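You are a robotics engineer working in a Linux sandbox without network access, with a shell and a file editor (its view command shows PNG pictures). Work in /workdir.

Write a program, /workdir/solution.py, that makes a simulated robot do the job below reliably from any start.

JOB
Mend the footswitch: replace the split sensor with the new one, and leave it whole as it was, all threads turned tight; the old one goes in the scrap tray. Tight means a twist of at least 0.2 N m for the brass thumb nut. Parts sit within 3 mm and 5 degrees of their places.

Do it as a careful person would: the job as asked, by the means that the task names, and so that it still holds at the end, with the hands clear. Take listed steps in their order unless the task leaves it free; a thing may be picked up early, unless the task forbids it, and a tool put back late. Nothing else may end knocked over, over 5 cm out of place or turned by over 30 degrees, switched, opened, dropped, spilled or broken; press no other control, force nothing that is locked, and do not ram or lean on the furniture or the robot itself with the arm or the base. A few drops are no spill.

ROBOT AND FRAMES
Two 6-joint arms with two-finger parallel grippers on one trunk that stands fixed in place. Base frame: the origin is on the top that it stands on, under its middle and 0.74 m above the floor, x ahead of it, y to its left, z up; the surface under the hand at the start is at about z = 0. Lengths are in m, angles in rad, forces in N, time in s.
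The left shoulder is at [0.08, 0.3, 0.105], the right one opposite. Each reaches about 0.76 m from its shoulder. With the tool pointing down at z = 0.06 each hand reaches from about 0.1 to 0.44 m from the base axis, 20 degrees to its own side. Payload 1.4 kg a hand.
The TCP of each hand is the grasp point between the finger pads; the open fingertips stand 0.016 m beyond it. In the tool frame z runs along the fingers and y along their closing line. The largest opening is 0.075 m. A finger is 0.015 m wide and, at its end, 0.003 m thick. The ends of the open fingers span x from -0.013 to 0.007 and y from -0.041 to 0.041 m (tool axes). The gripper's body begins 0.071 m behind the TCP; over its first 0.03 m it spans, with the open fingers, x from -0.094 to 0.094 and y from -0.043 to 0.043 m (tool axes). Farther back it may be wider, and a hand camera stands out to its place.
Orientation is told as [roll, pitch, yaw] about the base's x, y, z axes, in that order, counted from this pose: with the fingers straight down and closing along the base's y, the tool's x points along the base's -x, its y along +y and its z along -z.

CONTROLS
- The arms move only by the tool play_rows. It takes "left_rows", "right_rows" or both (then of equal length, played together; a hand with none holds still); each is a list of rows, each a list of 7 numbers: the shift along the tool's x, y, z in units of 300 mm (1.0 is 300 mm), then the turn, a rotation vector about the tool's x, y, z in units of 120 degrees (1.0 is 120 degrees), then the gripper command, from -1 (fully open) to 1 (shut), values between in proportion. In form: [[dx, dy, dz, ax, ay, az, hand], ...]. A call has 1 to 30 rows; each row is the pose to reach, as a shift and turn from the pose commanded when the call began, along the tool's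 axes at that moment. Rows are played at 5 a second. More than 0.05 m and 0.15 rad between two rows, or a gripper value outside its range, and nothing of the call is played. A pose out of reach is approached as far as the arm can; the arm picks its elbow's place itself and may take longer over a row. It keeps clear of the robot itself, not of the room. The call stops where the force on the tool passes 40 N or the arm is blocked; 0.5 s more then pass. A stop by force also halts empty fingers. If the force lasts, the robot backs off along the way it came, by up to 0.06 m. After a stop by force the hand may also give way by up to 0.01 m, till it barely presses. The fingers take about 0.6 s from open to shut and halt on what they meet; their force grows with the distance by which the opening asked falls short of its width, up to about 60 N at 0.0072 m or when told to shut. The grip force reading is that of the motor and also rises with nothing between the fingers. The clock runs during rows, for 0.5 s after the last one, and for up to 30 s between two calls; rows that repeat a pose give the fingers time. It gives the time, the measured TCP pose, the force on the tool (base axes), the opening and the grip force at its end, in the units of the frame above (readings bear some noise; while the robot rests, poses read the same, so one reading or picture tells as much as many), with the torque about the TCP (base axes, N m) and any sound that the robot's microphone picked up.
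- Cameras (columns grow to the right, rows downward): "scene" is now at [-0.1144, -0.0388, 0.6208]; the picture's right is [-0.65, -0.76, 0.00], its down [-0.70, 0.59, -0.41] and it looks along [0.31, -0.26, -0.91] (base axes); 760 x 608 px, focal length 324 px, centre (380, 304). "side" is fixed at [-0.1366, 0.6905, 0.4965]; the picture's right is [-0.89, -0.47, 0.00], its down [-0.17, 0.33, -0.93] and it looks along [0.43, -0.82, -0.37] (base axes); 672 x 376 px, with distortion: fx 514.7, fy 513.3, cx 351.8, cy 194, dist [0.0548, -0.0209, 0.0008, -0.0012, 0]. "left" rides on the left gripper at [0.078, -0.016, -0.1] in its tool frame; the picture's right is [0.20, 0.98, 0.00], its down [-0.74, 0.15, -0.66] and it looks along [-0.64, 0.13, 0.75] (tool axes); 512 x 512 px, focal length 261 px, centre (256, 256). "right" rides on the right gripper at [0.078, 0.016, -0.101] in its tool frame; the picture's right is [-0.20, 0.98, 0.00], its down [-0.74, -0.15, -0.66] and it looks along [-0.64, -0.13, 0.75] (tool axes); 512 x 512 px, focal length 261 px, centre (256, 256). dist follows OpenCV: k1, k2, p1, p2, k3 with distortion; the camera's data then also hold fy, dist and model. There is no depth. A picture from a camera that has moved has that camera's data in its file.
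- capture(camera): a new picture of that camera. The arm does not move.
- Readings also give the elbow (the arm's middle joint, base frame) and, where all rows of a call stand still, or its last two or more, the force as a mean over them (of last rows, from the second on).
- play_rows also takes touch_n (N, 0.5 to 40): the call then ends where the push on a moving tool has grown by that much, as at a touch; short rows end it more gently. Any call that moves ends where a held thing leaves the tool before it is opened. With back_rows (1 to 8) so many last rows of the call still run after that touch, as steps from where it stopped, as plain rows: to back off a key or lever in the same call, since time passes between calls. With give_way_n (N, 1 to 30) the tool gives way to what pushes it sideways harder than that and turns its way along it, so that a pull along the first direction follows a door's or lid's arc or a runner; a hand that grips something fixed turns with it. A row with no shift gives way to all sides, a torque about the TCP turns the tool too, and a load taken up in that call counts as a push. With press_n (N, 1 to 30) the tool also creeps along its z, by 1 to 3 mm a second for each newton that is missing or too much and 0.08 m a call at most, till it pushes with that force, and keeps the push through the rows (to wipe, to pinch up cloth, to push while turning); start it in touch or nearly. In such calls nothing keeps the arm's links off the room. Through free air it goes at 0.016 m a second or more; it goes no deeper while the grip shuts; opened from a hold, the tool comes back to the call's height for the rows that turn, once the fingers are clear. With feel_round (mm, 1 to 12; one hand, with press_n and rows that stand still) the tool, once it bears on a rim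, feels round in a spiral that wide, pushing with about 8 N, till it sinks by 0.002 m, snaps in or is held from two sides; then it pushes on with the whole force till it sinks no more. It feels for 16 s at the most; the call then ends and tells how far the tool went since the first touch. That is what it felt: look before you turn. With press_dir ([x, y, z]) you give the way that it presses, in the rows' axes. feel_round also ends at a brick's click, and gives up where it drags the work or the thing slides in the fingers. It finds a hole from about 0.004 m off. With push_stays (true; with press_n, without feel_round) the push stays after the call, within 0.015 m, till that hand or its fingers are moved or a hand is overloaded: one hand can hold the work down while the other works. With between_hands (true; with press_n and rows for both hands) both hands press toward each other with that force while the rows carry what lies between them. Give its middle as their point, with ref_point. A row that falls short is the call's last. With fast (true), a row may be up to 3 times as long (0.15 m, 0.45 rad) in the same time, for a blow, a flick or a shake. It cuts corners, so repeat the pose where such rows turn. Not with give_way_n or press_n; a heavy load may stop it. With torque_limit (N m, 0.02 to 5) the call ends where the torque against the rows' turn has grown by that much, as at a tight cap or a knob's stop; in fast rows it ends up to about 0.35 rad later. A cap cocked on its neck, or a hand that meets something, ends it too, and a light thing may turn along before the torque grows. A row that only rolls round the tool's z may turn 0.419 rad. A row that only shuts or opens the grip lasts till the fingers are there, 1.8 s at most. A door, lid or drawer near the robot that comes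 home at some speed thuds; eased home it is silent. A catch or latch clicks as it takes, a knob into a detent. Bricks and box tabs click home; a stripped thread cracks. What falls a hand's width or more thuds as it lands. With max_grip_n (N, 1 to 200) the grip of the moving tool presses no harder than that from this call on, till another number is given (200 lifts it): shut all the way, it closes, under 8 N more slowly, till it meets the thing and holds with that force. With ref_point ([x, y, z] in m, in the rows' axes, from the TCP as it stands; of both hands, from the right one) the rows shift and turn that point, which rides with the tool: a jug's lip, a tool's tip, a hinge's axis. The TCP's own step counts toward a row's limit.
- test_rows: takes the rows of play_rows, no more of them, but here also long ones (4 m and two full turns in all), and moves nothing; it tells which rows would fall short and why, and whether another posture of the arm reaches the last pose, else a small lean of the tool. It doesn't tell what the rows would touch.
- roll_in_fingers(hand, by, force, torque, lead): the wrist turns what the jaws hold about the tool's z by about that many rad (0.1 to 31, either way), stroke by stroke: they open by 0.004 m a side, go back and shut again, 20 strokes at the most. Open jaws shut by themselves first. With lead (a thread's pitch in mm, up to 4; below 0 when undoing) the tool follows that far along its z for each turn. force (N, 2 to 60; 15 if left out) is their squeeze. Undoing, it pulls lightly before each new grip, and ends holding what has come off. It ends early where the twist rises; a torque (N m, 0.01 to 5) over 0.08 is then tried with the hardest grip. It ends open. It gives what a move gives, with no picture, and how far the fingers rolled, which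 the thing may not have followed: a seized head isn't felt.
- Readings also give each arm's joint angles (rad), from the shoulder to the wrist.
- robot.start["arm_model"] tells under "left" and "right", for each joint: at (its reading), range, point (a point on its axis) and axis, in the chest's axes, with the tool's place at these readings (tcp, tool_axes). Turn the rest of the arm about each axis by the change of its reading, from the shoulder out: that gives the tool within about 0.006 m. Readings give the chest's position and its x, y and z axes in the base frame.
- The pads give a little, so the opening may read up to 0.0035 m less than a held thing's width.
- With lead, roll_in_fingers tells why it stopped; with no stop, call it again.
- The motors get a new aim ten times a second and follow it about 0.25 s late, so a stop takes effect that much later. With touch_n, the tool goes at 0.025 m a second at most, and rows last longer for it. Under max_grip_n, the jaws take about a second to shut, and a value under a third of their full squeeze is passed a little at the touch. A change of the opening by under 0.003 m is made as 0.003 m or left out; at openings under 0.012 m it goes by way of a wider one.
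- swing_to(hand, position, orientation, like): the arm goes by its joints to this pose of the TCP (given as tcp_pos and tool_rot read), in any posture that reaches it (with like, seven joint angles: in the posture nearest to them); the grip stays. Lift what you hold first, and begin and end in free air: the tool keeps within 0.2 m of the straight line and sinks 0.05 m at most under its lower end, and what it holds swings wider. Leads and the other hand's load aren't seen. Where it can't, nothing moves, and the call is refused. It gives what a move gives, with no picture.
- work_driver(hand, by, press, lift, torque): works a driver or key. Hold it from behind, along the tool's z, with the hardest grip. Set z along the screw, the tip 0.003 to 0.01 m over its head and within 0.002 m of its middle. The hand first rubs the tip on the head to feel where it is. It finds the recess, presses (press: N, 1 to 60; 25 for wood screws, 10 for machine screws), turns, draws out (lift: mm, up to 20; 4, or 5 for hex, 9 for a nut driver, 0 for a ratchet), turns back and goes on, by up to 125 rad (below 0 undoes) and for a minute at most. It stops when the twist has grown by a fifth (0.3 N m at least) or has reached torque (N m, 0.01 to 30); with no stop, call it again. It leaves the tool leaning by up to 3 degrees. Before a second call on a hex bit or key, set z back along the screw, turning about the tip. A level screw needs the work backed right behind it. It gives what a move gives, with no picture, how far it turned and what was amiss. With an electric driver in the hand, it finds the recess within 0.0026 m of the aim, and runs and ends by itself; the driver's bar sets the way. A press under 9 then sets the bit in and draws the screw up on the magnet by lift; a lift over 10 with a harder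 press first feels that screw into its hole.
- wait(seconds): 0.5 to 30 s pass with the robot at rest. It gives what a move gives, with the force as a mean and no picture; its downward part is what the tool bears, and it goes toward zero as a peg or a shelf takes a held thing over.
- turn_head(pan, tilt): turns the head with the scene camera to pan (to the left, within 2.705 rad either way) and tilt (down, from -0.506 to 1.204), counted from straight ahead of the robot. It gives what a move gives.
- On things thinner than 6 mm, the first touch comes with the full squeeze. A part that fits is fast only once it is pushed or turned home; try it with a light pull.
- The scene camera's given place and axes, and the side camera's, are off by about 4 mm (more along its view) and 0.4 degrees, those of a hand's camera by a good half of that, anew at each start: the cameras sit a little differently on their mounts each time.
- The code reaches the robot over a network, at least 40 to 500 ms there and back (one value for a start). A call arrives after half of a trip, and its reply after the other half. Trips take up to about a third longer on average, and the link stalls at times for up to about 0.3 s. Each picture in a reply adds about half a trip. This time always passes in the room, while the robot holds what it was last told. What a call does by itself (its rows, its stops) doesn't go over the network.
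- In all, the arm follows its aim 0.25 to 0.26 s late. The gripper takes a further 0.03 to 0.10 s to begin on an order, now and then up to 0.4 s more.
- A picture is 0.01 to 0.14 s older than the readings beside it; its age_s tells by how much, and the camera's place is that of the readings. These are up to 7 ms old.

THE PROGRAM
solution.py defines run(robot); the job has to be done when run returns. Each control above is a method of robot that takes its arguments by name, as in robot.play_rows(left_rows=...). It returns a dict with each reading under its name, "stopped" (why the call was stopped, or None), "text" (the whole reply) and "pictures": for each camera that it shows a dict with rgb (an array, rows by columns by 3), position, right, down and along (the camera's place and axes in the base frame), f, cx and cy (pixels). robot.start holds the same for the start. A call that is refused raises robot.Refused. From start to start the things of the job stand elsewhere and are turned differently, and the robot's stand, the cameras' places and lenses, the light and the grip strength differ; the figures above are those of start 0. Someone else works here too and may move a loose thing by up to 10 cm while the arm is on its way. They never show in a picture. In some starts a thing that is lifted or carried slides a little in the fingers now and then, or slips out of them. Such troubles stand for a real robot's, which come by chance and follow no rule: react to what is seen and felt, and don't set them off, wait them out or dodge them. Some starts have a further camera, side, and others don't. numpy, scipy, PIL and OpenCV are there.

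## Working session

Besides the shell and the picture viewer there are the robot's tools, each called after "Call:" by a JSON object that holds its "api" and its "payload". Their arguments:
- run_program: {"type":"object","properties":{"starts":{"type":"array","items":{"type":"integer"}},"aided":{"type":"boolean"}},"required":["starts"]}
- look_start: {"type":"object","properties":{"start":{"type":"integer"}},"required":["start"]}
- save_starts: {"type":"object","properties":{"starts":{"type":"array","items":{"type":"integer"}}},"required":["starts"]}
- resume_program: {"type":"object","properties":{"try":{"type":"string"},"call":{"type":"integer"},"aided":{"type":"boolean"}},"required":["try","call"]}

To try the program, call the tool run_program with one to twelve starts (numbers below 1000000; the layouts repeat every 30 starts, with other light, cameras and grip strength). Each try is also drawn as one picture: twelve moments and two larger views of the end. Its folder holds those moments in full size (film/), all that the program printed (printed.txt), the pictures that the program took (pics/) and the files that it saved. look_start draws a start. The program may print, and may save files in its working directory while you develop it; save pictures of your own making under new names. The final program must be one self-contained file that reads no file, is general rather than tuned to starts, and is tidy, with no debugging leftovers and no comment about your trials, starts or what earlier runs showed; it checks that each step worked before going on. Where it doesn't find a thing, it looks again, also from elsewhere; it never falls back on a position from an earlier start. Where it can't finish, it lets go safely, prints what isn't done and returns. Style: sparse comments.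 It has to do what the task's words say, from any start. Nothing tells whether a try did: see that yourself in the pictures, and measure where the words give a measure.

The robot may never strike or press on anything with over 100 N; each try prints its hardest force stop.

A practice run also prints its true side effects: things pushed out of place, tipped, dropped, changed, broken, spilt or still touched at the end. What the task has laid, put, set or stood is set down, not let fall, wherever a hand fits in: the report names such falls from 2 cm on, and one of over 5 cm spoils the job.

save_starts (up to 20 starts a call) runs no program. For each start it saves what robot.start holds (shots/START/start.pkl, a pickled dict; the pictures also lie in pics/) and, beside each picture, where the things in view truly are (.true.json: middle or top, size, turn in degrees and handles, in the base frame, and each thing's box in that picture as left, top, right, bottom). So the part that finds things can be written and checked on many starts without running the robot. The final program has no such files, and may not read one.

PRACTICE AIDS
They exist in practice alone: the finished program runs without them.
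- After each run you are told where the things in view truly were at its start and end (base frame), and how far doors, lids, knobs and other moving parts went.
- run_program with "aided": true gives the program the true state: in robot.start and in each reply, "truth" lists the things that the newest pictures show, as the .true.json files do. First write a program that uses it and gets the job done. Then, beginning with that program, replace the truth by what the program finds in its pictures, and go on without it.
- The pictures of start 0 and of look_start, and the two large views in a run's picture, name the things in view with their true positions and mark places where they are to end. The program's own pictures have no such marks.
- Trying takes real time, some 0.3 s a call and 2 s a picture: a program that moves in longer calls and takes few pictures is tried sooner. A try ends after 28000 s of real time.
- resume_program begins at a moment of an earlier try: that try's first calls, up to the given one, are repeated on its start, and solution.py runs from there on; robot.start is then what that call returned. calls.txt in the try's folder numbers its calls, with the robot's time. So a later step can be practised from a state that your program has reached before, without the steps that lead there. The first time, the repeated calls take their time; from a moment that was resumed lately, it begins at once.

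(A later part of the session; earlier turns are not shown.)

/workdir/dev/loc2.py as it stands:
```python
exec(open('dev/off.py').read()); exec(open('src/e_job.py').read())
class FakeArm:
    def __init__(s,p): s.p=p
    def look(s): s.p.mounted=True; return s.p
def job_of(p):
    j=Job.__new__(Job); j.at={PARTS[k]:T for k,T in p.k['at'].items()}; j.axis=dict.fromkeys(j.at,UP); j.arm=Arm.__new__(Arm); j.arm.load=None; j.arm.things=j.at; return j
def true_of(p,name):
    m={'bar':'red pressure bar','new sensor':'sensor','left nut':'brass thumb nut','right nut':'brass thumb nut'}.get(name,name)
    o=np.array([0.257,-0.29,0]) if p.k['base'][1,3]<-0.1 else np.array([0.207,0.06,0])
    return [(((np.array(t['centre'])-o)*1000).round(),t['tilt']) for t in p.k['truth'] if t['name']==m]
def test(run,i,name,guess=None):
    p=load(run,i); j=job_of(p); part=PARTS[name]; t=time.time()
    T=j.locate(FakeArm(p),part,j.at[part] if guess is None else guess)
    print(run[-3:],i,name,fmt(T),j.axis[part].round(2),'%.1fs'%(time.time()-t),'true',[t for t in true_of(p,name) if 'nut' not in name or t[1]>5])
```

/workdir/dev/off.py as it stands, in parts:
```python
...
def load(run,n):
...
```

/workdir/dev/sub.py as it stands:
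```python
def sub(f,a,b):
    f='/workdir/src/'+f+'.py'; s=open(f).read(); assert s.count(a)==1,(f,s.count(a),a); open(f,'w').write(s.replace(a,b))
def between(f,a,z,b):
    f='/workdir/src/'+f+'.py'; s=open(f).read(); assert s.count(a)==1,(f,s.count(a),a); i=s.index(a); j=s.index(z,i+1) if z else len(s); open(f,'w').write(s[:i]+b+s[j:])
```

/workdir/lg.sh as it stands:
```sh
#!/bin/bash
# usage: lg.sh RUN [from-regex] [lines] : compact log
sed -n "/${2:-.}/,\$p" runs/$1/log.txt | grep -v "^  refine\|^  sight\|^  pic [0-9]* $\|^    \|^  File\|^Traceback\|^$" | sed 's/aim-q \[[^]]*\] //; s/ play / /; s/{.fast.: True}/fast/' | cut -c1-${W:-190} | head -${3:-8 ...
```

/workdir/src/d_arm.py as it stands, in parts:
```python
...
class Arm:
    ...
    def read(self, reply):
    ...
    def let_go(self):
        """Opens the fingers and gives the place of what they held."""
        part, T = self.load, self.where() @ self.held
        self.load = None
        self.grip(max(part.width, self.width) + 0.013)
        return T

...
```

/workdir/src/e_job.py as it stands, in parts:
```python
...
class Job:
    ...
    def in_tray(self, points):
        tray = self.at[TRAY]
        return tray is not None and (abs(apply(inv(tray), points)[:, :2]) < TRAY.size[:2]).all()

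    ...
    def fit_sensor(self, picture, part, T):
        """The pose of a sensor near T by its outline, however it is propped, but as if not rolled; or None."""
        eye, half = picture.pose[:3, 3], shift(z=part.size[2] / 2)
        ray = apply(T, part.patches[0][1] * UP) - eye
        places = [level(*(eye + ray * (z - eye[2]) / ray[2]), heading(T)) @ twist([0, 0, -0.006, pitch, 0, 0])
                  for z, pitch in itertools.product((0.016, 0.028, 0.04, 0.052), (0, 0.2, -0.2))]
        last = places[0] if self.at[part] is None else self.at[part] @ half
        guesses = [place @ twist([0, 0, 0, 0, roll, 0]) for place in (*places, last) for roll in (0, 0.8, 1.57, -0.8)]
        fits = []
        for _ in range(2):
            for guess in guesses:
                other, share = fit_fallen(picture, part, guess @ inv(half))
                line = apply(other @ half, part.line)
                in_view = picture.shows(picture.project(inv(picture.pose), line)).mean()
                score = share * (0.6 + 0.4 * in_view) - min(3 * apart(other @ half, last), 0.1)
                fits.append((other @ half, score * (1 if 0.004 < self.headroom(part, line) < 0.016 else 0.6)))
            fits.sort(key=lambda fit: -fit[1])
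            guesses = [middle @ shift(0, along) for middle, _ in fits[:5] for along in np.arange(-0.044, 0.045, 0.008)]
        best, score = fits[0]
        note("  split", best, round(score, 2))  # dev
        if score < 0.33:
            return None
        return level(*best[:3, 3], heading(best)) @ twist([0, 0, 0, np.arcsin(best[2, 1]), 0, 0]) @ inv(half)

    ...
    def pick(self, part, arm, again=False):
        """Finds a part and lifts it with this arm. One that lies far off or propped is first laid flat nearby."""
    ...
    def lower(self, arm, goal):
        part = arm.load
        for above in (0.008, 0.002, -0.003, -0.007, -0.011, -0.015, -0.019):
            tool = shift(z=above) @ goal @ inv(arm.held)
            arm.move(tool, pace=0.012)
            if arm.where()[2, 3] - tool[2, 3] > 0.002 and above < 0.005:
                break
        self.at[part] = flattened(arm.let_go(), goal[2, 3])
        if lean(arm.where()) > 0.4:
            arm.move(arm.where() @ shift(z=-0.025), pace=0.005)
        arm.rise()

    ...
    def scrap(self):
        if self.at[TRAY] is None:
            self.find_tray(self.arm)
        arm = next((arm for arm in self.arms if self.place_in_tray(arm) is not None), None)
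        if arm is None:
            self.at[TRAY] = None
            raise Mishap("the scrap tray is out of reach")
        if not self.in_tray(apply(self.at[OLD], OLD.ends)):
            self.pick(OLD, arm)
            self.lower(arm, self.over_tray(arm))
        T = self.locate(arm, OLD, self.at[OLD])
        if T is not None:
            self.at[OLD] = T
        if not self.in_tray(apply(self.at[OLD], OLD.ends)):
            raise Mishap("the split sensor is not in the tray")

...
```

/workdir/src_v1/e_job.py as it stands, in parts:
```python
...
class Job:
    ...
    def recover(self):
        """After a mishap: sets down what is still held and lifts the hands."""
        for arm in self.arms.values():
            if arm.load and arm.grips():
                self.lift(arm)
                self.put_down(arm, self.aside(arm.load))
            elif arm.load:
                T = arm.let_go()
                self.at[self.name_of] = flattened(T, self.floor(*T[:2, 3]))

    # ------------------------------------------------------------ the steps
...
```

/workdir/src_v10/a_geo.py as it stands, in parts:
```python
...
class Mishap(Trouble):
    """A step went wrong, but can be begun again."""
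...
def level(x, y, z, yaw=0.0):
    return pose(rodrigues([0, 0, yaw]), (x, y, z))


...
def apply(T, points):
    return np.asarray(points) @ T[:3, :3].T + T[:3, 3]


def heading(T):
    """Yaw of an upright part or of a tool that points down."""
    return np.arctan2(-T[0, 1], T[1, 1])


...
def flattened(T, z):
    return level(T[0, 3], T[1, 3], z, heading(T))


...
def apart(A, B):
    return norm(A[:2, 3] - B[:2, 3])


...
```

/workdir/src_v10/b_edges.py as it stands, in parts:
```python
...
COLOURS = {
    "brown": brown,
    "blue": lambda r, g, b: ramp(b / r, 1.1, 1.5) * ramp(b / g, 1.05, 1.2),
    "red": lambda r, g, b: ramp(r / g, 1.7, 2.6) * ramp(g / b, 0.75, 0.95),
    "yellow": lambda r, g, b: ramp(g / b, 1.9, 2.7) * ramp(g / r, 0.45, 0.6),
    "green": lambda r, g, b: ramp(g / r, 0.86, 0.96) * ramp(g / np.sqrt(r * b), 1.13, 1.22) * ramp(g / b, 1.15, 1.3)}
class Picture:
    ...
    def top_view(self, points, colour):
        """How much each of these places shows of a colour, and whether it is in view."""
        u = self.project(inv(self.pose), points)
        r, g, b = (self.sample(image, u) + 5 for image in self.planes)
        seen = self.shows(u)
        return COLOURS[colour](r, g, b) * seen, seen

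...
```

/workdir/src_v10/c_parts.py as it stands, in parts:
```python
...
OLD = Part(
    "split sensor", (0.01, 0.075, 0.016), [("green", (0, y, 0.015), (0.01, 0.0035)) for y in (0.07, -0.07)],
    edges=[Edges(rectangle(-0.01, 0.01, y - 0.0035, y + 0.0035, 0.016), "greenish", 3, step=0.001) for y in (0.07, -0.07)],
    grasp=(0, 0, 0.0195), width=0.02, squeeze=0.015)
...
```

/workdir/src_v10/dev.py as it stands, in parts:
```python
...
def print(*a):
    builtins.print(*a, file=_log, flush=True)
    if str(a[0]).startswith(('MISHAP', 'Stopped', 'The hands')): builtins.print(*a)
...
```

```bash
cd /workdir && W=200 ./lg.sh 043_start108 "DROP new" 900 | grep -v "^  gold\|^  spot\|^  split\|run_path" | sed "s/\['stops so far.*//" | sed '/MISHAP the left arm was stopped/q' | head -150
```

```text
DROP new sensor [4.0 36.9 48.4|0.3 -0.3 12.7]
  480s l 18  [1.7 20.4 67.4|-0.4 0.4 -83.5] w27.7 F [-0.2, 2.3, -1.3] M 0.0 G 0.0  
MISHAP the new sensor slipped out
opening, pace=0.03 if apart(self.where(), T) > 0.008 else 0.015)
  482s l 1  [1.4 19.9 67.6|-0.4 0.4 -83.6] w40.7 F [0.5, 1.5, -0.2] M -0.01 G 0.1  
  483s l 1  [1.3 20.7 78.5|-0.5 0.8 -83.5] w40.7 F [0.3, 0.1, -0.7] M 0.01 G 0.1  
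  484s r 1  [51.9 -428.1 124.9|-0.3 0.1 -18.4] w38.3 F [0.7, 0.4, -0.4] M -0.01 G 0.1  
  485s l 1  [1.4 18.5 87.0|-0.2 0.3 -83.7] w43.8 F [0.1, 1.4, -1.7] M -0.02 G 0.1  
  pic 55 sensor [0.2, 0.126, 0.029] yaw -67.0 tilt 83 z [0.011, 0.047]; split sensor [0.206, -0.193, 0.014] yaw -91.0 tilt 90 z [0.004, 0.024]
  498s l 5  [-2.5 51.6 99.8|0.2 12.2 -66.7] w43.8 F [-1.3, 2.7, -0.9] M 0.0 G 0.1  
  pic 56 sensor [0.2, 0.126, 0.029] yaw -67.0 tilt 83 z [0.011, 0.047]; split sensor [0.206, -0.193, 0.014] yaw -91.0 tilt 90 z [0.004, 0.024]
  512s l 2  [3.4 41.3 77.5|-0.1 6.2 -67.3] w43.8 F [0.2, -1.9, -0.2] M 0.05 G 0.1  
  513s l 2  [3.3 41.3 52.8|-0.0 5.9 -67.5] w43.8 F [0.0, -0.6, -0.5] M 0.02 G 0.1  
  pic 57 sensor [0.2, 0.126, 0.029] yaw -67.0 tilt 83 z [0.011, 0.047]; split sensor [0.206, -0.193, 0.014] yaw -91.0 tilt 90 z [0.004, 0.024]
  516s l 2  [3.7 40.8 34.4|-0.1 2.1 -68.3] w43.8 F [0.9, -3.1, -0.4] M 0.03 G 0.0  
  517s l 1  [3.3 41.4 34.6|-0.1 2.1 -68.3] w15.6 F [0.1, -1.0, 0.8] M 0.02 G 5.8  
  518s l 1  [3.5 41.0 34.2|-0.1 1.9 -68.3] w15.2 F [0.2, -1.6, -0.2] M -0.01 G 24.0  
  519s l 2  [3.4 40.0 40.4|-0.0 1.9 -68.3] w15.2 F [0.1, 0.2, -1.5] M 0.01 G 24.2  
  521s l 4  [4.3 41.7 65.6|-0.2 1.9 -68.2] w15.2 F [-0.5, -0.1, -2.1] M 0.02 G 23.8  
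  pic 58 sensor [0.201, 0.126, 0.061] yaw -68.0 tilt 89 z [0.043, 0.079]; split sensor [0.206, -0.193, 0.014] yaw -91.0 tilt 90 z [0.004, 0.024]
  held [1.1 -21.9 -1.3|-1.5 -0.0 0.6] 0.89 [-5.1 62.1 48.3|3.5 0.2 21.1]
  523s l 1  [4.2 41.7 67.6|-0.1 2.0 -68.4] w15.2 F [0.2, 0.7, -1.8] M 0.0 G 24.6  
  526s l 8  [117.3 241.2 68.7|-0.2 -1.6 -84.3] w15.2 F [-2.1, -0.2, -1.1] M 0.04 G 24.5  
  527s l 1  [118.0 239.8 66.2|-0.0 -1.4 -84.7] w15.2 F [-1.0, 0.3, -0.6] M 0.0 G 23.4  
  529s l 8  [111.2 237.8 36.7|48.0 -1.4 -86.0] w15.2 F [1.4, 1.6, 1.8] M -0.05 G 24.0  
  531s l 2  [110.2 238.4 20.9|47.5 -1.3 -85.9] w15.2 F [0.0, -0.4, 1.7] M -0.06 G 24.1  
  532s l 1  [110.8 237.7 17.5|47.8 -1.3 -86.1] w15.2 F [1.0, -0.8, 1.0] M 0.01 G 24.3  
  533s l 1  [114.2 237.6 17.3|49.1 -1.6 -85.8] w15.2 F [-2.4, -0.2, 4.6] M -0.01 G 23.9  
  535s l 1  [119.1 237.9 23.6|51.0 -1.8 -85.5] w33.0 F [-4.5, -1.2, 6.4] M 0.04 G 0.0  
  537s l 7  [99.8 236.4 38.9|50.8 -1.9 -85.6] w33.0 F [-0.1, -0.2, -1.7] M 0.0 G 0.0  
  539s l 4  [99.9 236.8 79.3|51.2 -2.2 -85.6] w33.0 F [-0.2, -1.0, -2.3] M 0.06 G 0.0  
  541s l 8  [114.5 261.1 78.0|-0.0 -0.2 -85.3] w33.0 F [-2.3, -0.3, -0.9] M -0.02 G 0.1  
MISHAP the new sensor had fallen over
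  542s l 1  [114.6 261.0 77.7|-0.2 -0.0 -85.3] w38.1 F [-1.2, -0.2, -0.8] M 0.01 G 0.0  
  544s l 1  [113.2 259.3 83.0|-0.4 -0.0 -85.4] w44.0 F [-0.5, 0.0, -1.3] M -0.04 G 0.1  
  pic 59 sensor [0.319, 0.323, 0.008] yaw -84.0 tilt 180 z [0.0, 0.016]; split sensor [0.206, -0.193, 0.014] yaw -91.0 tilt 90 z [0.004, 0.024]
  556s l 4  [112.4 259.6 35.9|-0.0 0.8 -84.2] w44.0 F [0.5, 0.0, 2.4] M -0.04 G 0.0  
  pic 60 sensor [0.319, 0.323, 0.008] yaw -84.0 tilt 180 z [0.0, 0.016]; split sensor [0.206, -0.193, 0.014] yaw -91.0 tilt 90 z [0.004, 0.024]
  568s l 2  [110.7 261.6 18.6|-0.2 1.1 -83.6] w44.0 F [-0.2, -0.4, 0.6] M 0.06 G 0.1  
  569s l 1  [110.1 262.2 17.9|-0.3 0.8 -83.5] w18.7 F [-0.8, -0.5, 3.0] M 0.03 G 26.2  
  570s l 1  [110.1 262.0 17.9|-0.3 0.8 -83.5] w18.7 F [-0.7, 0.0, 1.9] M 0.01 G 26.3  
  571s l 2  [108.7 262.1 25.2|-0.7 1.0 -83.7] w18.7 F [0.8, 0.4, -1.3] M 0.05 G 26.6  
  574s l 7  [108.5 260.7 66.8|-0.3 0.7 -83.4] w18.7 F [-0.9, 1.4, -1.4] M -0.04 G 26.3  
  pic 61 sensor [0.316, 0.323, 0.057] yaw -83.0 tilt 179 z [0.048, 0.065]; split sensor [0.206, -0.193, 0.014] yaw -91.0 tilt 90 z [0.004, 0.024]
  held [0.8 7.7 0.8|1.7 0.4 0.0] 0.55 [108.9 253.1 46.5|-1.0 -0.1 6.5]
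  578s l 12  [37.8 280.7 68.0|-0.6 1.9 -8.9] w18.7 F [1.9, 0.6, -0.4] M -0.06 G 26.5  
  581s l 10  [36.9 272.6 34.5|63.1 0.1 -6.9] w18.7 F [-0.6, 3.0, 0.1] M 0.01 G 25.9  
  582s l 2  [34.4 274.1 24.4|63.3 0.9 -7.0] w18.7 F [0.8, 0.9, 0.7] M -0.02 G 26.4  
  584s l 1  [35.5 274.4 19.2|63.4 0.9 -6.7] w18.7 F [-1.0, 1.0, -0.1] M -0.01 G 26.1  
  585s l 1  [35.5 273.9 18.9|64.0 1.4 -7.6] w18.7 F [0.2, -0.7, 2.6] M 0.02 G 26.0  
  586s l 1  [36.5 277.0 24.7|65.2 2.6 -8.6] w32.3 F [1.2, -2.3, 4.8] M 0.06 G 0.0  
  588s l 7  [35.0 253.7 33.9|65.2 2.3 -8.6] w32.8 F [0.8, 0.1, -0.6] M -0.06 G 0.0  
  590s l 4  [34.9 254.4 79.8|65.2 2.4 -8.4] w32.8 F [0.6, -0.8, -1.2] M -0.01 G 0.1  
  593s l 10  [45.2 279.7 78.2|0.1 -0.0 -8.4] w32.8 F [-0.8, -0.8, -0.8] M 0.01 G 0.1  
MISHAP the new sensor had fallen over
  594s l 1  [45.5 279.7 78.2|-0.1 -0.1 -8.8] w37.6 F [-1.3, -0.3, -0.7] M 0.05 G 0.0  
  595s l 1  [44.5 280.3 83.5|-0.1 0.1 -8.6] w43.8 F [0.0, -0.8, -0.5] M 0.01 G 0.1  
  608s l 1  [41.0 298.7 77.9|0.1 0.6 -7.2] w43.8 F [-1.2, -1.2, 0.5] M 0.0 G 0.1  
  609s l 3  [41.2 297.2 36.2|-0.1 0.7 -7.4] w43.8 F [-1.1, -0.2, 1.1] M -0.02 G 0.2  
  621s l 2  [40.5 295.5 17.6|0.1 0.6 -7.5] w43.8 F [0.1, 0.2, 0.3] M 0.04 G 0.1  
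  623s l 1  [40.5 295.5 17.5|0.2 0.7 -7.4] w18.7 F [0.7, 0.7, 0.4] M -0.04 G 26.0  
  624s l 1  [40.4 295.6 17.5|0.2 0.7 -7.4] w18.7 F [0.7, 0.2, 1.6] M -0.03 G 26.1  
  625s l 2  [39.9 295.4 24.2|0.1 0.9 -7.4] w18.7 F [-0.5, -0.3, -0.5] M 0.01 G 27.0  
  628s l 7  [39.7 295.5 67.6|0.2 0.7 -7.4] w18.7 F [0.0, -0.1, -1.8] M 0.0 G 22.7  
  pic 64 sensor [0.246, 0.357, 0.054] yaw -7.0 tilt 179 z [0.046, 0.063]; split sensor [0.206, -0.193, 0.014] yaw -91.0 tilt 90 z [0.004, 0.024]
  held [1.2 4.2 1.3|1.1 -0.0 0.1] 0.61 [43.5 293.9 46.8|-0.3 -0.1 82.6]
  630s l 1  [41.6 280.5 68.7|-0.1 1.0 -8.6] w18.7 F [-2.8, -0.2, -2.6] M -0.02 G 22.9  
  633s l 10  [40.9 271.2 35.0|63.4 -0.2 -7.6] w18.7 F [-0.4, 1.2, -1.1] M 0.02 G 22.2  
  635s l 2  [39.3 273.4 23.9|63.7 0.3 -7.2] w18.7 F [0.3, -0.2, 1.7] M -0.02 G 22.8  
  636s l 1  [38.0 274.0 20.6|64.1 1.1 -7.8] w18.7 F [-0.3, -0.8, 2.2] M 0.06 G 22.8  
  637s l 1  [37.9 276.1 19.9|64.7 1.3 -7.7] w18.7 F [-1.5, 0.1, 2.8] M 0.01 G 22.6  
  638s l 1  [38.7 277.9 24.2|65.8 2.1 -8.6] w32.3 F [-0.8, -3.2, 6.0] M 0.03 G 0.1  
  640s l 6  [36.8 255.0 33.0|65.7 1.8 -8.7] w32.8 F [0.0, 1.0, 1.2] M -0.02 G 0.1  
  642s l 4  [36.1 257.3 79.0|65.7 1.9 -8.7] w32.8 F [-1.2, -1.1, -1.3] M 0.03 G 0.1  
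  645s l 10  [45.4 280.3 79.4|-0.3 0.1 -8.4] w32.8 F [0.3, 0.4, -1.2] M 0.0 G 0.0  
MISHAP the new sensor had fallen over
  646s l 1  [45.7 280.3 79.5|-0.2 0.1 -8.7] w37.6 F [-1.1, -0.1, 0.2] M 0.03 G 0.0  
  648s l 1  [44.6 280.0 85.8|0.2 0.0 -8.7] w43.8 F [0.5, -0.2, -0.7] M -0.02 G 0.1  
  pic 65 sensor [0.247, 0.344, 0.01] yaw -8.0 tilt 90 z [0.0, 0.02]; split sensor [0.206, -0.193, 0.014] yaw -91.0 tilt 90 z [0.004, 0.024]
  657s l 4  [39.1 284.5 37.3|-0.2 -0.1 -8.1] w43.8 F [-0.6, -0.2, 1.1] M 0.02 G 0.0  
  pic 66 sensor [0.247, 0.344, 0.01] yaw -8.0 tilt 90 z [0.0, 0.02]; split sensor [0.206, -0.193, 0.014] yaw -91.0 tilt 90 z [0.004, 0.024]
  670s l 3  [38.5 284.9 16.2|-0.0 -0.1 -7.9] w43.8 F [-0.4, 1.0, 0.1] M -0.02 G 0.0  
  671s l 1  [38.2 284.5 15.8|-0.2 0.1 -7.8] w15.6 F [0.0, -0.2, 1.7] M 0.03 G 5.6  
  672s l 1  [38.3 284.5 15.9|-0.0 0.1 -7.8] w15.0 F [-0.2, 0.0, 3.1] M 0.0 G 23.0  
  674s l 2  [38.3 285.0 22.5|-0.1 0.3 -7.6] w15.0 F [-0.5, -0.6, -1.5] M 0.0 G 24.1  
  676s l 7  [37.2 283.4 65.8|-0.1 0.2 -7.9] w15.0 F [0.0, 1.1, -1.6] M -0.02 G 23.4  
  pic 67 sensor [0.246, 0.345, 0.06] yaw -7.0 tilt 90 z [0.05, 0.07]; split sensor [0.206, -0.193, 0.014] yaw -91.0 tilt 90 z [0.004, 0.024]
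  held [1.6 2.6 -2.8|2.1 0.1 0.2] 0.88 [39.4 281.5 49.3|-2.0 -0.1 81.9]
  681s l 12  [115.9 281.2 63.9|-0.4 2.1 -81.0] w15.0 F [-0.3, -1.0, 0.0] M 0.03 G 23.1  
  684s l 8  [109.7 281.2 35.1|47.5 1.6 -79.2] w15.0 F [0.7, -0.5, 0.1] M 0.01 G 23.7  
  685s l 2  [108.6 282.4 20.7|47.1 1.3 -78.9] w15.0 F [0.1, 0.8, 0.8] M -0.03 G 23.9  
  686s l 1  [111.2 281.9 19.0|48.3 1.5 -79.4] w15.0 F [-2.9, 0.2, 2.4] M 0.0 G 23.7  
  688s l 1  [113.5 280.9 18.8|49.1 1.2 -79.2] w15.0 F [1.9, 0.3, 0.0] M -0.04 G 23.8 stopped in row 1 (left hand): the force on the tool passed its limit at 40 N (the readings are from after the stop)
  689s l 0 restart [113.6 280.9 18.8|49.1 1.2 -79.2] w15.0 F [0.4, 1.5, -0.6] M 0.0 G 24.1  
MISHAP the left arm was stopped
```

```bash
cd /workdir && ls dev | tr '\n' ' '; echo; grep -l fit_sensor dev/*.py; cat dev/show.py; python3 - <<'E'
import pickle,glob,numpy as np
for f in sorted(glob.glob('/workdir/runs/0[34]*/cp_scrap.pkl'))[-48:]:
    at=pickle.load(open(f,'rb'))[0]
    T=at['split sensor']; e=np.array([(0,.075,0),(0,-.075,0)])@T[:3,:3].T+T[:3,3]
    print(f.split('/')[-2],(e[:,2]*1000).round(),end='; ')
E
```

```text
X.pkl att.py ba.pkl ba.py barbench.py base0.py batch.py batch2.py bench.py col.py feas.py fing.pkl fing.py fing2.py fit0.py heldbench.py kf.py loc2.py locbench.py nutrows.pkl off.py oldbench.py ref.py senbench.py show.py slides.py sub.py t1.py t10.py t11.py t12.py t13.py t14.py t15.py t16.py t2.py t3.py t4.py t5.py t6.py t7.py t8.py t9.py tight.py trueslide.py turn.py turn2.py turn3.py v1.pkl v2.pkl 
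import pickle,numpy as np,cv2,sys,os
ims=[]
for a in sys.argv[1:]:
    if '_' in a: run=a; continue
    im=pickle.load(open('runs/%s/k%03d.pkl'%(run,int(a)),'rb'))['rgb'].copy()
    cv2.putText(im,run[-3:]+' '+a,(5,500),0,0.8,(255,255,255),2); ims.append(im)
while len(ims)%3: ims.append(ims[0]*0)
cv2.imwrite('/tmp/m.png',np.vstack([np.hstack(ims[i:i+3]) for i in range(0,len(ims),3)])[...,::-1])
034_start113 [4. 4.]; 034_start122 [4. 4.]; 035_start110 [4. 4.]; 035_start112 [4. 4.]; 035_start117 [4. 4.]; 035_start124 [4. 4.]; 035_start125 [4. 4.]; 035_start128 [4. 4.]; 035_start159 [10.  7.]; 035_start163 [4. 4.]; 035_start165 [4. 4.]; 035_start168 [4. 4.]; 035_start174 [4. 4.]; 035_start179 [1. 2.]; 036_start106 [4. 4.]; 036_start113 [-1.  1.]; 036_start119 [4. 4.]; 036_start122 [4. 4.]; 036_start129 [4. 4.]; 036_start144 [10.  9.]; 037_start104 [8. 5.]; 037_start108 [4. 4.]; 037_start129 [4. 4.]; 037_start131 [-1. 10.]; 037_start138 [2. 5.]; 039_start104 [3. 6.]; 039_start160 [3. 6.]; 039_start178 [9. 9.]; 040_start104 [12. 10.]; 040_start108 [4. 4.]; 040_start129 [4. 4.]; 040_start131 [4. 4.]; 040_start158 [7. 9.]; 040_start160 [11.  8.]; 041_start108 [4. 4.]; 041_start113 [4. 4.]; 041_start131 [4. 4.]; 041_start160 [6. 8.]; 042_start104 [3. 5.]; 042_start108 [4. 4.]; 042_start113 [9. 8.]; 042_start138 [4. 4.]; 042_start160 [4. 4.]; 042_start178 [11.  9.]; 043_start108 [ 9. 10.]; 043_start138 [4. 4.]; 043_start160 [7. 9.]; 043_start178 [21. 45.]; 
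```

```bash
cd /workdir && cat dev/senbench.py; python3 dev/show.py 043_start178 63 65 67 70 72 73
```

```text
exec(open('dev/loc2.py').read())
import glob,re
LOG=[]
def note(kind,*a):
    if kind in('  gold','  split'): LOG.append('%s %s'%(kind.strip(),(a[0]*1000).round(1) if kind=='  gold' else a[1]))
def origin(p):
    b=p.k['base'][1,3]; return np.array([0.207,0.06,0]) if b>-0.1 else np.array([0.257,-0.34 if b<-0.315 else -0.29,0])
def one(run,i,part,guess=None):
    p=load(run,i); j=job_of(p); LOG.clear()
    class A(FakeArm):
        def look(s): s.p.mounted=True; return s.p
    t=[t for t in p.k['truth'] if t['name']==('sensor' if part is NEW else 'split sensor')]
    T=j.locate(A(p),part,j.at[part] if j.at[part] is not None else level(*(np.array(t[0]['centre'])-origin(p))[:2],0,np.radians(t[0]['yaw']+90)))
    err=None if T is None or not t else ((apply(T,UP*0.008)-(np.array(t[0]['centre'])-origin(p)))*1000).round()
    print(run[:3],run[-3:],i,part.name[:3],fmt(T),'err',err,'tilt',t and t[0]['tilt'],'axis',j.axis[part].round(1),*LOG,flush=True)
def pics(run,name):
    L=open('runs/%s/log.txt'%run).read().split('\n'); out=[]
    for a,b in zip(L,L[1:]):
        if a.startswith('  pic ') and b.startswith('  spot '+name): out.append(int(a.split()[1]))
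    return out
part={'new':NEW,'old':OLD}[sys.argv[1]]
for pat in sys.argv[2:]:
    for d in sorted(glob.glob('runs/'+pat)):
        for i in pics(d[5:],part.name)[:int(__import__("os").environ.get("N",99))]: one(d[5:],i,part)
```

View /tmp/m.png

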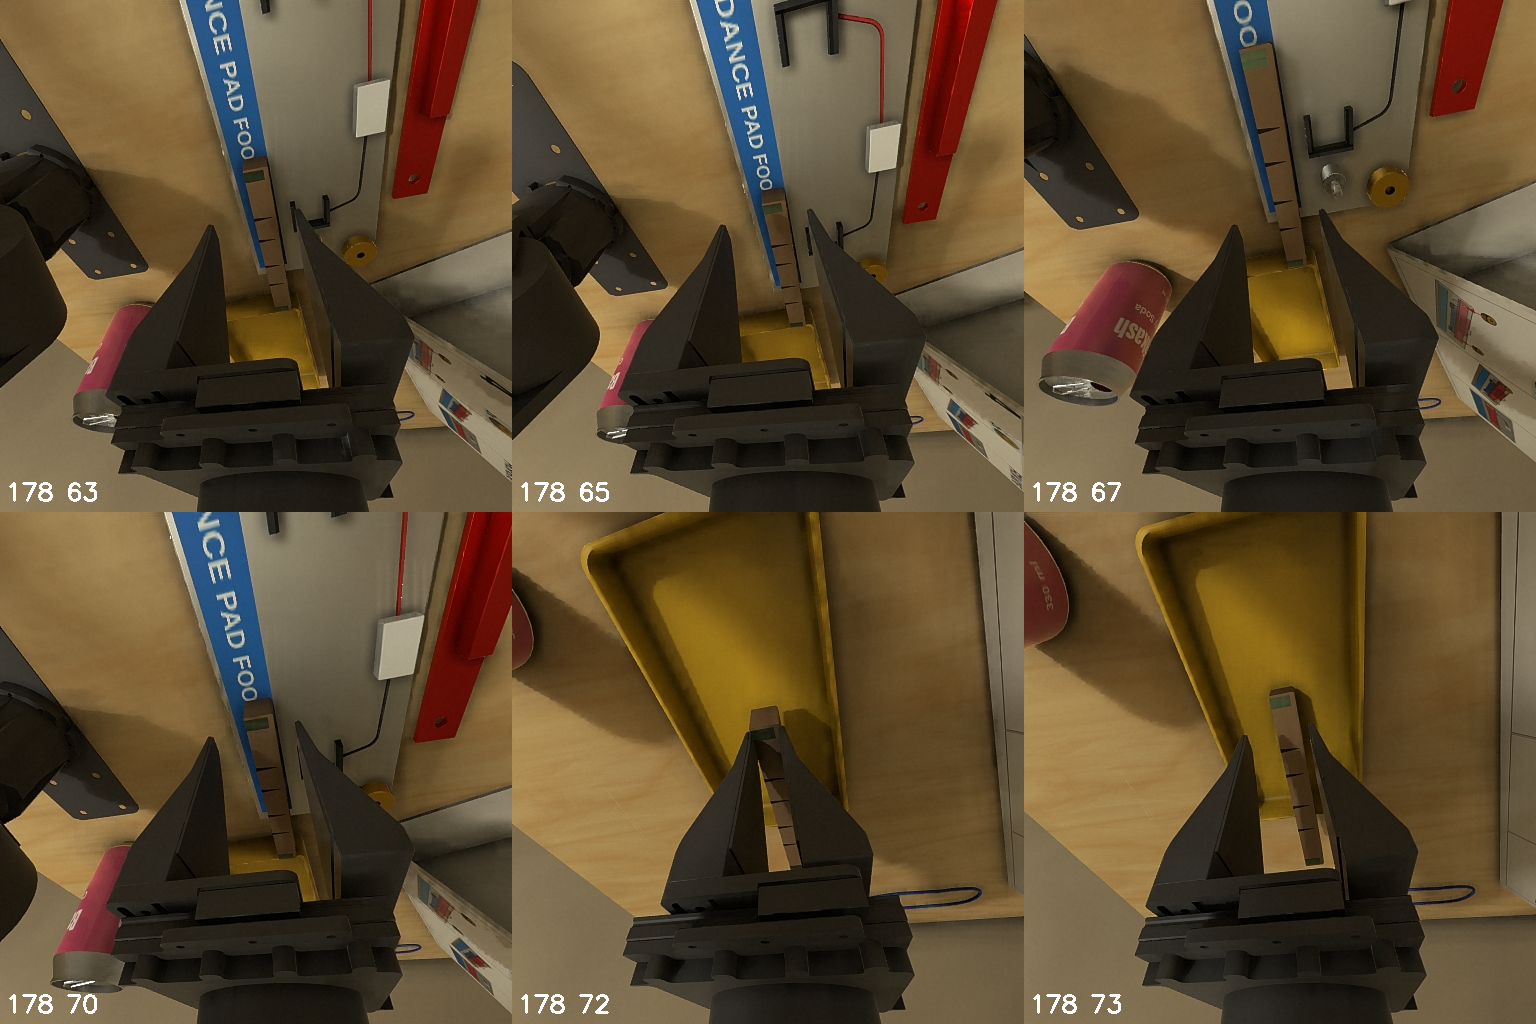

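```bash
cd /workdir && cat dev/loc2.py | head -40; N=99 timeout 560 python3 dev/senbench.py old 043_start178 > /tmp/before.txt; cut -c1-170 /tmp/before.txt
```

```text
exec(open('dev/off.py').read()); exec(open('src/e_job.py').read())
class FakeArm:
    def __init__(s,p): s.p=p
    def look(s): s.p.mounted=True; return s.p
def job_of(p):
    j=Job.__new__(Job); j.at={PARTS[k]:T for k,T in p.k['at'].items()}; j.axis=dict.fromkeys(j.at,UP); j.arm=Arm.__new__(Arm); j.arm.load=None; j.arm.things=j.at; return j
def true_of(p,name):
    m={'bar':'red pressure bar','new sensor':'sensor','left nut':'brass thumb nut','right nut':'brass thumb nut'}.get(name,name)
    o=np.array([0.257,-0.29,0]) if p.k['base'][1,3]<-0.1 else np.array([0.207,0.06,0])
    return [(((np.array(t['centre'])-o)*1000).round(),t['tilt']) for t in p.k['truth'] if t['name']==m]
def test(run,i,name,guess=None):
    p=load(run,i); j=job_of(p); part=PARTS[name]; t=time.time()
    T=j.locate(FakeArm(p),part,j.at[part] if guess is None else guess)
    print(run[-3:],i,name,fmt(T),j.axis[part].round(2),'%.1fs'%(time.time()-t),'true',[t for t in true_of(p,name) if 'nut' not in name or t[1]>5])
043 178 39 spl [0.3 0.4 11.0|-0.0 0.0 0.4] err [ 0. -1.  0.] tilt 0 axis [0. 0. 1.]
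043 178 40 spl [0.2 0.2 11.0|0.0 0.0 0.2] err [ 0. -1.  0.] tilt 0 axis [0. 0. 1.]
043 178 42 spl [0.5 0.2 10.1|-0.8 0.0 0.1] err [ 0. -1. -4.] tilt 20 axis [0. 0. 1.] split 0.71
043 178 43 spl [1.2 4.3 16.8|0.1 0.0 0.1] err [1. 3. 3.] tilt 20 axis [0. 0. 1.] split 0.78
043 178 46 spl [-31.7 -80.0 29.0|11.5 0.0 -3.5] err [ 3.  8. 16.] tilt 90 axis [0. 0. 1.] split 0.64
043 178 47 spl [-33.6 -77.0 23.9|3.1 0.0 -1.7] err [ 1. 13. 11.] tilt 90 axis [0. 0. 1.] split 0.73
043 178 48 spl [-36.9 -53.0 12.2|0.4 0.0 -0.0] err [-2. 37. -1.] tilt 90 axis [0. 0. 1.] split 0.6
043 178 49 spl [-36.4 -27.2 14.7|0.2 0.0 0.1] err [-1. 63.  2.] tilt 90 axis [0. 0. 1.] split 0.74
043 178 50 spl [-34.8 -84.5 15.5|-1.4 0.0 -0.9] err [0. 6. 3.] tilt 90 axis [0. 0. 1.] split 0.7
043 178 51 spl [-35.0 -80.7 14.6|0.1 0.0 -0.9] err [0. 9. 2.] tilt 90 axis [0. 0. 1.] split 0.7
043 178 52 spl [-35.8 -27.1 14.4|0.6 0.0 0.1] err [-1. 63.  1.] tilt 90 axis [0. 0. 1.] split 0.62
043 178 53 spl [-35.8 5.3 19.5|0.0 -0.0 0.1] err [-1. 95.  6.] tilt 90 axis [0. 0. 1.] split 0.7
043 178 54 spl [-34.6 -86.6 17.9|2.7 0.0 -1.1] err [0. 3. 5.] tilt 90 axis [0. 0. 1.] split 0.79
043 178 55 spl [-34.7 -84.1 18.6|-2.0 0.0 -0.7] err [0. 6. 6.] tilt 90 axis [0. 0. 1.] split 0.75
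043 178 56 spl [-34.4 -54.4 12.8|1.7 0.0 -0.9] err [ 1. 35. -0.] tilt 90 axis [0. 0. 1.] split 0.65
043 178 57 spl [-35.6 -23.6 19.6|1.4 0.0 -0.1] err [-1. 66.  7.] tilt 90 axis [0. 0. 1.] split 0.73
043 178 58 spl [-37.6 -89.2 17.4|0.9 -0.1 -0.5] err [-3.  1.  4.] tilt 90 axis [0. 0. 1.]
043 178 59 spl [-35.1 -81.4 14.0|-0.1 0.0 -1.0] err [-0.  9.  1.] tilt 90 axis [0. 0. 1.] split 0.69
043 178 60 spl [-34.1 -87.2 27.8|10.3 0.0 -1.7] err [ 1.  1. 15.] tilt 90 axis [0. 0. 1.] split 0.55
043 178 61 spl [-34.2 -47.9 18.9|1.3 0.0 -1.1] err [ 1. 42.  6.] tilt 90 axis [0. 0. 1.] split 0.61
043 178 62 spl [-36.4 -26.4 13.6|0.5 -0.0 -0.0] err [-1. 64.  1.] tilt 90 axis [0. 0. 1.] split 0.73
043 178 63 spl [-36.2 -25.5 18.3|0.0 0.0 0.1] err [-1. 65.  5.] tilt 90 axis [0. 0. 1.] split 0.71
043 178 64 spl [-37.0 -5.4 9.3|0.5 0.0 0.1] err [-2. 84. -4.] tilt 90 axis [0. 0. 1.] split 0.71
043 178 65 spl [-37.2 18.2 10.6|-0.1 0.0 0.1] err [ -2. 108.  -2.] tilt 90 axis [0. 0. 1.] split 0.73
043 178 66 spl [-39.6 19.9 9.4|-0.8 0.0 -0.3] err [ -5. 110.  -4.] tilt 90 axis [0. 0. 1.] split 0.69
043 178 67 spl [-34.7 -76.0 19.7|-0.2 0.0 -0.8] err [ 0. 14.  7.] tilt 90 axis [0. 0. 1.] split 0.69
043 178 68 spl [-35.3 -34.2 17.3|0.2 0.0 0.1] err [-0. 56.  4.] tilt 90 axis [0. 0. 1.] split 0.57
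043 178 69 spl [-36.3 -24.4 16.9|0.1 0.0 0.1] err [-1. 66.  4.] tilt 90 axis [0. 0. 1.] split 0.69
043 178 70 spl [-35.3 -23.4 19.2|0.3 -0.0 0.1] err [-0. 67.  6.] tilt 90 axis [0. 0. 1.] split 0.71
043 178 73 spl [-60.4 -255.1 32.8|-9.1 0.0 3.9] err [-1. 78. 11.] tilt 90 axis [0. 0. 1.] split 0.55
```

```bash
cd /workdir && python3 - <<'E'
exec(open('/workdir/dev/sub.py').read())
sub('e_job','''                score = share * (0.6 + 0.4 * in_view) - min(3 * apart(other @ half, last), 0.1)
''','''                foreign = sum(picture.top_view(line, colour)[0].mean() for colour in ("blue", "yellow") if part is OLD)
                score = share * (0.6 + 0.4 * in_view) - foreign - min(3 * apart(other @ half, last), 0.1)
''')
sub('e_job','''        if not self.in_tray(apply(self.at[OLD], OLD.ends)):
            self.pick(OLD, arm)''','''        if not self.scrapped():
            self.pick(OLD, arm)''')
sub('e_job','''        if not self.in_tray(apply(self.at[OLD], OLD.ends)):
            raise Mishap("the split sensor is not in the tray")
''','''        if not self.scrapped():
            raise Mishap("the split sensor is not in the tray")

    def scrapped(self):
        ends = apply(self.at[OLD], OLD.ends)
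        return self.in_tray(ends) and ends[:, 2].max() < 0.022
''')
E
N=99 timeout 560 python3 dev/senbench.py old 043_start178 > /tmp/after.txt; cut -c1-170 /tmp/after.txt
```

```text
043 178 39 spl [0.3 0.4 11.0|-0.0 0.0 0.4] err [ 0. -1.  0.] tilt 0 axis [0. 0. 1.]
043 178 40 spl [0.2 0.2 11.0|0.0 0.0 0.2] err [ 0. -1.  0.] tilt 0 axis [0. 0. 1.]
043 178 42 spl [0.5 0.2 10.1|-0.8 0.0 0.1] err [ 0. -1. -4.] tilt 20 axis [0. 0. 1.] split 0.71
043 178 43 spl [1.2 4.3 16.8|0.1 0.0 0.1] err [1. 3. 3.] tilt 20 axis [0. 0. 1.] split 0.74
043 178 46 spl [-31.7 -80.0 29.0|11.5 0.0 -3.5] err [ 3.  8. 16.] tilt 90 axis [0. 0. 1.] split 0.62
043 178 47 spl [-33.6 -77.0 23.9|3.1 0.0 -1.7] err [ 1. 13. 11.] tilt 90 axis [0. 0. 1.] split 0.7
043 178 48 spl [-36.7 -29.1 13.7|0.6 0.0 -0.1] err [-2. 61.  1.] tilt 90 axis [0. 0. 1.] split 0.51
043 178 49 spl [-34.2 -87.4 21.5|5.4 0.0 -1.6] err [1. 2. 8.] tilt 90 axis [0. 0. 1.] split 0.7
043 178 50 spl [-34.8 -84.5 15.5|-1.4 0.0 -0.9] err [0. 6. 3.] tilt 90 axis [0. 0. 1.] split 0.68
043 178 51 spl [-35.0 -80.7 14.6|0.1 0.0 -0.9] err [0. 9. 2.] tilt 90 axis [0. 0. 1.] split 0.65
043 178 52 spl [-36.5 -55.6 10.0|0.8 0.0 0.0] err [-1. 34. -3.] tilt 90 axis [0. 0. 1.] split 0.57
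043 178 53 spl [-34.8 -84.4 15.5|-1.5 0.0 -0.9] err [0. 6. 3.] tilt 90 axis [0. 0. 1.] split 0.64
043 178 54 spl [-34.6 -86.6 17.9|2.7 0.0 -1.1] err [0. 3. 5.] tilt 90 axis [0. 0. 1.] split 0.79
043 178 55 spl [-34.7 -85.6 18.6|-0.1 0.0 -0.9] err [0. 4. 6.] tilt 90 axis [0. 0. 1.] split 0.74
043 178 56 spl [-34.5 -62.4 12.6|1.7 0.0 -0.9] err [ 0. 27. -0.] tilt 90 axis [0. 0. 1.] split 0.57
043 178 57 spl [-34.5 -52.7 13.0|1.9 0.0 -1.1] err [ 0. 37.  0.] tilt 90 axis [0. 0. 1.] split 0.62
043 178 58 spl [-37.6 -89.2 17.4|0.9 -0.1 -0.5] err [-3.  1.  4.] tilt 90 axis [0. 0. 1.]
043 178 59 spl [-35.1 -81.4 14.0|-0.1 0.0 -1.0] err [-0.  9.  1.] tilt 90 axis [0. 0. 1.] split 0.67
043 178 60 spl [-34.1 -87.2 27.8|10.3 0.0 -1.7] err [ 1.  1. 15.] tilt 90 axis [0. 0. 1.] split 0.51
043 178 61 spl [-34.2 -47.9 18.9|1.3 0.0 -1.1] err [ 1. 42.  6.] tilt 90 axis [0. 0. 1.] split 0.55
043 178 62 spl [-34.0 -86.6 22.8|6.2 0.0 -1.8] err [ 1.  3. 10.] tilt 90 axis [0. 0. 1.] split 0.67
043 178 63 spl [-34.2 -85.1 22.3|5.1 -0.0 -1.5] err [1. 4. 9.] tilt 90 axis [0. 0. 1.] split 0.7
043 178 64 spl [-35.6 -25.3 18.2|0.6 0.0 0.1] err [-1. 65.  5.] tilt 90 axis [0. 0. 1.] split 0.5
043 178 65 spl [-34.2 -73.2 18.0|-1.0 0.0 -0.9] err [ 1. 17.  5.] tilt 90 axis [0. 0. 1.] split 0.53
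043 178 66 spl [-39.6 19.9 9.4|-0.8 0.0 -0.3] err [ -5. 110.  -4.] tilt 90 axis [0. 0. 1.] split 0.42
043 178 67 spl [-34.7 -76.0 19.7|-0.2 0.0 -0.8] err [ 0. 14.  7.] tilt 90 axis [0. 0. 1.] split 0.67
043 178 68 spl [-36.4 -48.6 15.6|0.5 0.0 0.0] err [-1. 41.  3.] tilt 90 axis [0. 0. 1.] split 0.52
043 178 69 spl [-34.5 -83.7 21.7|8.9 0.0 -1.9] err [1. 5. 9.] tilt 90 axis [0. 0. 1.] split 0.68
043 178 70 spl [-35.4 -25.2 18.2|0.7 0.0 0.1] err [-0. 65.  5.] tilt 90 axis [0. 0. 1.] split 0.49
043 178 73 spl [-60.8 -322.9 18.8|-13.8 0.0 4.7] err [-2. 11. -3.] tilt 90 axis [0. 0. 1.] split 0.33
```

```bash
cd /workdir && python3 - <<'E'
exec(open('/workdir/dev/sub.py').read())
sub('e_job','''                foreign = sum(picture.top_view(line, colour)[0].mean() for colour in ("blue", "yellow") if part is OLD)
                score = share * (0.6 + 0.4 * in_view) - foreign - min(3 * apart(other @ half, last), 0.1)
''','''                body = line + np.outer(np.resize((-0.005, 0, 0.005), len(line)), level(0, 0, 0, heading(other))[:3, 0])
                foreign = sum(picture.top_view(body, colour)[0].mean() for colour in ("blue", "yellow") if part is OLD)
                score = share * (0.6 + 0.4 * in_view) - 2 * foreign - min(3 * apart(other @ half, last), 0.1)
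''')
E
N=99 timeout 560 python3 dev/senbench.py old 043_start178 > /tmp/after2.txt; cut -c1-170 /tmp/after2.txt
```

```text
043 178 39 spl [0.3 0.4 11.0|-0.0 0.0 0.4] err [ 0. -1.  0.] tilt 0 axis [0. 0. 1.]
043 178 40 spl [0.2 0.2 11.0|0.0 0.0 0.2] err [ 0. -1.  0.] tilt 0 axis [0. 0. 1.]
043 178 42 spl [1.1 0.2 10.1|-0.6 0.0 0.1] err [ 1. -1. -4.] tilt 20 axis [0. 0. 1.] split 0.71
043 178 43 spl [1.2 4.3 16.8|0.1 0.0 0.1] err [1. 3. 3.] tilt 20 axis [0. 0. 1.] split 0.69
043 178 46 spl [-31.7 -80.0 29.0|11.5 0.0 -3.5] err [ 3.  8. 16.] tilt 90 axis [0. 0. 1.] split 0.6
043 178 47 spl [-33.6 -77.0 23.9|3.1 0.0 -1.7] err [ 1. 13. 11.] tilt 90 axis [0. 0. 1.] split 0.69
043 178 48 spl [-33.1 -32.4 11.0|-0.0 0.0 -3.4] err [ 2. 58. -2.] tilt 90 axis [0. 0. 1.] split 0.32
043 178 49 spl [-34.2 -87.4 21.5|5.4 0.0 -1.6] err [1. 2. 8.] tilt 90 axis [0. 0. 1.] split 0.66
043 178 50 spl [-35.1 -85.9 12.6|-3.2 0.0 -0.8] err [-0.  5. -0.] tilt 90 axis [0. 0. 1.] split 0.64
043 178 51 spl [-35.0 -80.7 14.6|0.1 0.0 -0.9] err [0. 9. 2.] tilt 90 axis [0. 0. 1.] split 0.58
043 178 52 spl [-36.2 -41.3 11.9|0.7 0.0 0.1] err [-1. 49. -1.] tilt 90 axis [0. 0. 1.] split 0.36
043 178 53 spl [-34.1 -84.1 24.0|5.9 0.0 -1.7] err [ 1.  5. 11.] tilt 90 axis [0. 0. 1.] split 0.62
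043 178 54 spl [-34.6 -86.6 17.9|2.7 0.0 -1.1] err [0. 3. 5.] tilt 90 axis [0. 0. 1.] split 0.79
043 178 55 spl [-35.1 -85.6 17.4|-1.6 0.0 -0.8] err [-0.  5.  4.] tilt 90 axis [0. 0. 1.] split 0.8
043 178 56 spl [-34.4 -54.4 12.8|1.7 0.0 -0.9] err [ 1. 35. -0.] tilt 90 axis [0. 0. 1.] split 0.56
043 178 57 spl [-35.0 -82.6 13.6|0.9 0.0 -1.0] err [0. 7. 1.] tilt 90 axis [0. 0. 1.] split 0.62
043 178 58 spl [-37.6 -89.2 17.4|0.9 -0.1 -0.5] err [-3.  1.  4.] tilt 90 axis [0. 0. 1.]
043 178 59 spl [-34.5 -47.8 14.5|-0.4 0.0 -0.9] err [ 0. 42.  2.] tilt 90 axis [0. 0. 1.] split 0.62
043 178 60 spl [-34.1 -87.2 27.8|10.3 0.0 -1.7] err [ 1.  1. 15.] tilt 90 axis [0. 0. 1.] split 0.53
043 178 61 spl [-34.3 -86.4 19.5|0.4 0.0 -1.6] err [1. 4. 6.] tilt 90 axis [0. 0. 1.] split 0.54
043 178 62 spl [-33.8 -85.6 25.1|7.4 0.0 -1.9] err [ 1.  3. 12.] tilt 90 axis [0. 0. 1.] split 0.62
043 178 63 spl [-34.2 -85.1 22.3|5.1 -0.0 -1.5] err [1. 4. 9.] tilt 90 axis [0. 0. 1.] split 0.69
043 178 64 spl None err None tilt 90 axis [0. 0. 1.] split 0.23
043 178 65 spl [-34.2 -81.4 24.7|5.7 0.0 -1.6] err [ 1.  8. 12.] tilt 90 axis [0. 0. 1.] split 0.65
043 178 66 spl [-31.0 -97.8 0.9|0.4 0.0 -0.9] err [  4.  -8. -12.] tilt 90 axis [0. 0. 1.] split 0.34
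043 178 67 spl [-34.7 -76.0 19.7|-0.2 0.0 -0.8] err [ 0. 14.  7.] tilt 90 axis [0. 0. 1.] split 0.65
043 178 68 spl [-35.7 -91.9 10.4|-1.1 0.0 -0.5] err [-1. -2. -3.] tilt 90 axis [0. 0. 1.] split 0.42
043 178 69 spl [-34.5 -83.7 21.7|8.9 0.0 -1.9] err [1. 5. 9.] tilt 90 axis [0. 0. 1.] split 0.68
043 178 70 spl None err None tilt 90 axis [0. 0. 1.] split 0.07
043 178 73 spl None err None tilt 90 axis [0. 0. 1.] split 0.23
```

```bash
cd /workdir && cat > /tmp/y.py <<'E'
exec(open('dev/loc2.py').read())
p=load('043_start178',73)
r,g,b=[x+5 for x in p.planes]
y=COLOURS['yellow'](r,g,b); bl=COLOURS['blue'](r,g,b)
im=np.hstack([p.rgb.astype(np.uint8),np.dstack([y*255,y*255,bl*255]).astype(np.uint8)])
cv2.imwrite('/tmp/m.png',im[...,::-1])
for v in range(190,340,15):
    u=int(258+(v-190)*33/150); print(p.rgb[v,u], round(float(y[v,u]),2))
E
python3 /tmp/y.py
```

```text
[68. 75. 48.] 0.0
[99. 75. 48.] 0.0
[93. 69. 41.] 0.0
[67. 50. 30.] 0.0
[60. 42. 20.] 0.0
[60. 42. 21.] 0.0
[60. 42. 20.] 0.0
[61. 44. 24.] 0.0
[61. 43. 21.] 0.0
[61. 42. 20.] 0.0
```

View /tmp/m.png

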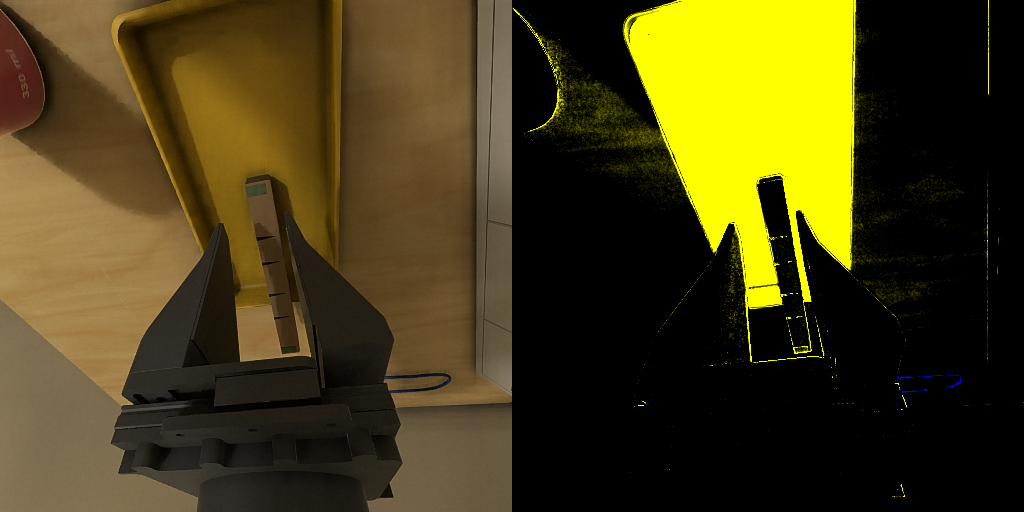

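```bash
cd /workdir && python3 - <<'E'
exec(open('/workdir/dev/sub.py').read())
sub('e_job','''        self.at[part] = flattened(arm.let_go(), goal[2, 3])
''','''        T = arm.let_go()
        self.at[part] = flattened(T, goal[2, 3] if T[2, 3] < goal[2, 3] + 0.01 else T[2, 3])
''')
sub('e_job','ends[:, 2].max() < 0.022','ends[:, 2].max() < 0.017')
E
cp -r src src_v11; awk 'length>125 {print FILENAME": "FNR": "length}' src/[a-e]_*.py; grep -n "# dev" src/[a-e]_*.py | wc -l
```

```text
src/b_edges.py: 100: 135
src/c_parts.py: 72: 128
src/c_parts.py: 83: 132
src/c_parts.py: 95: 126
src/d_arm.py: 269: 126
src/e_job.py: 168: 129
src/e_job.py: 233: 127
src/e_job.py: 682: 128
15
```

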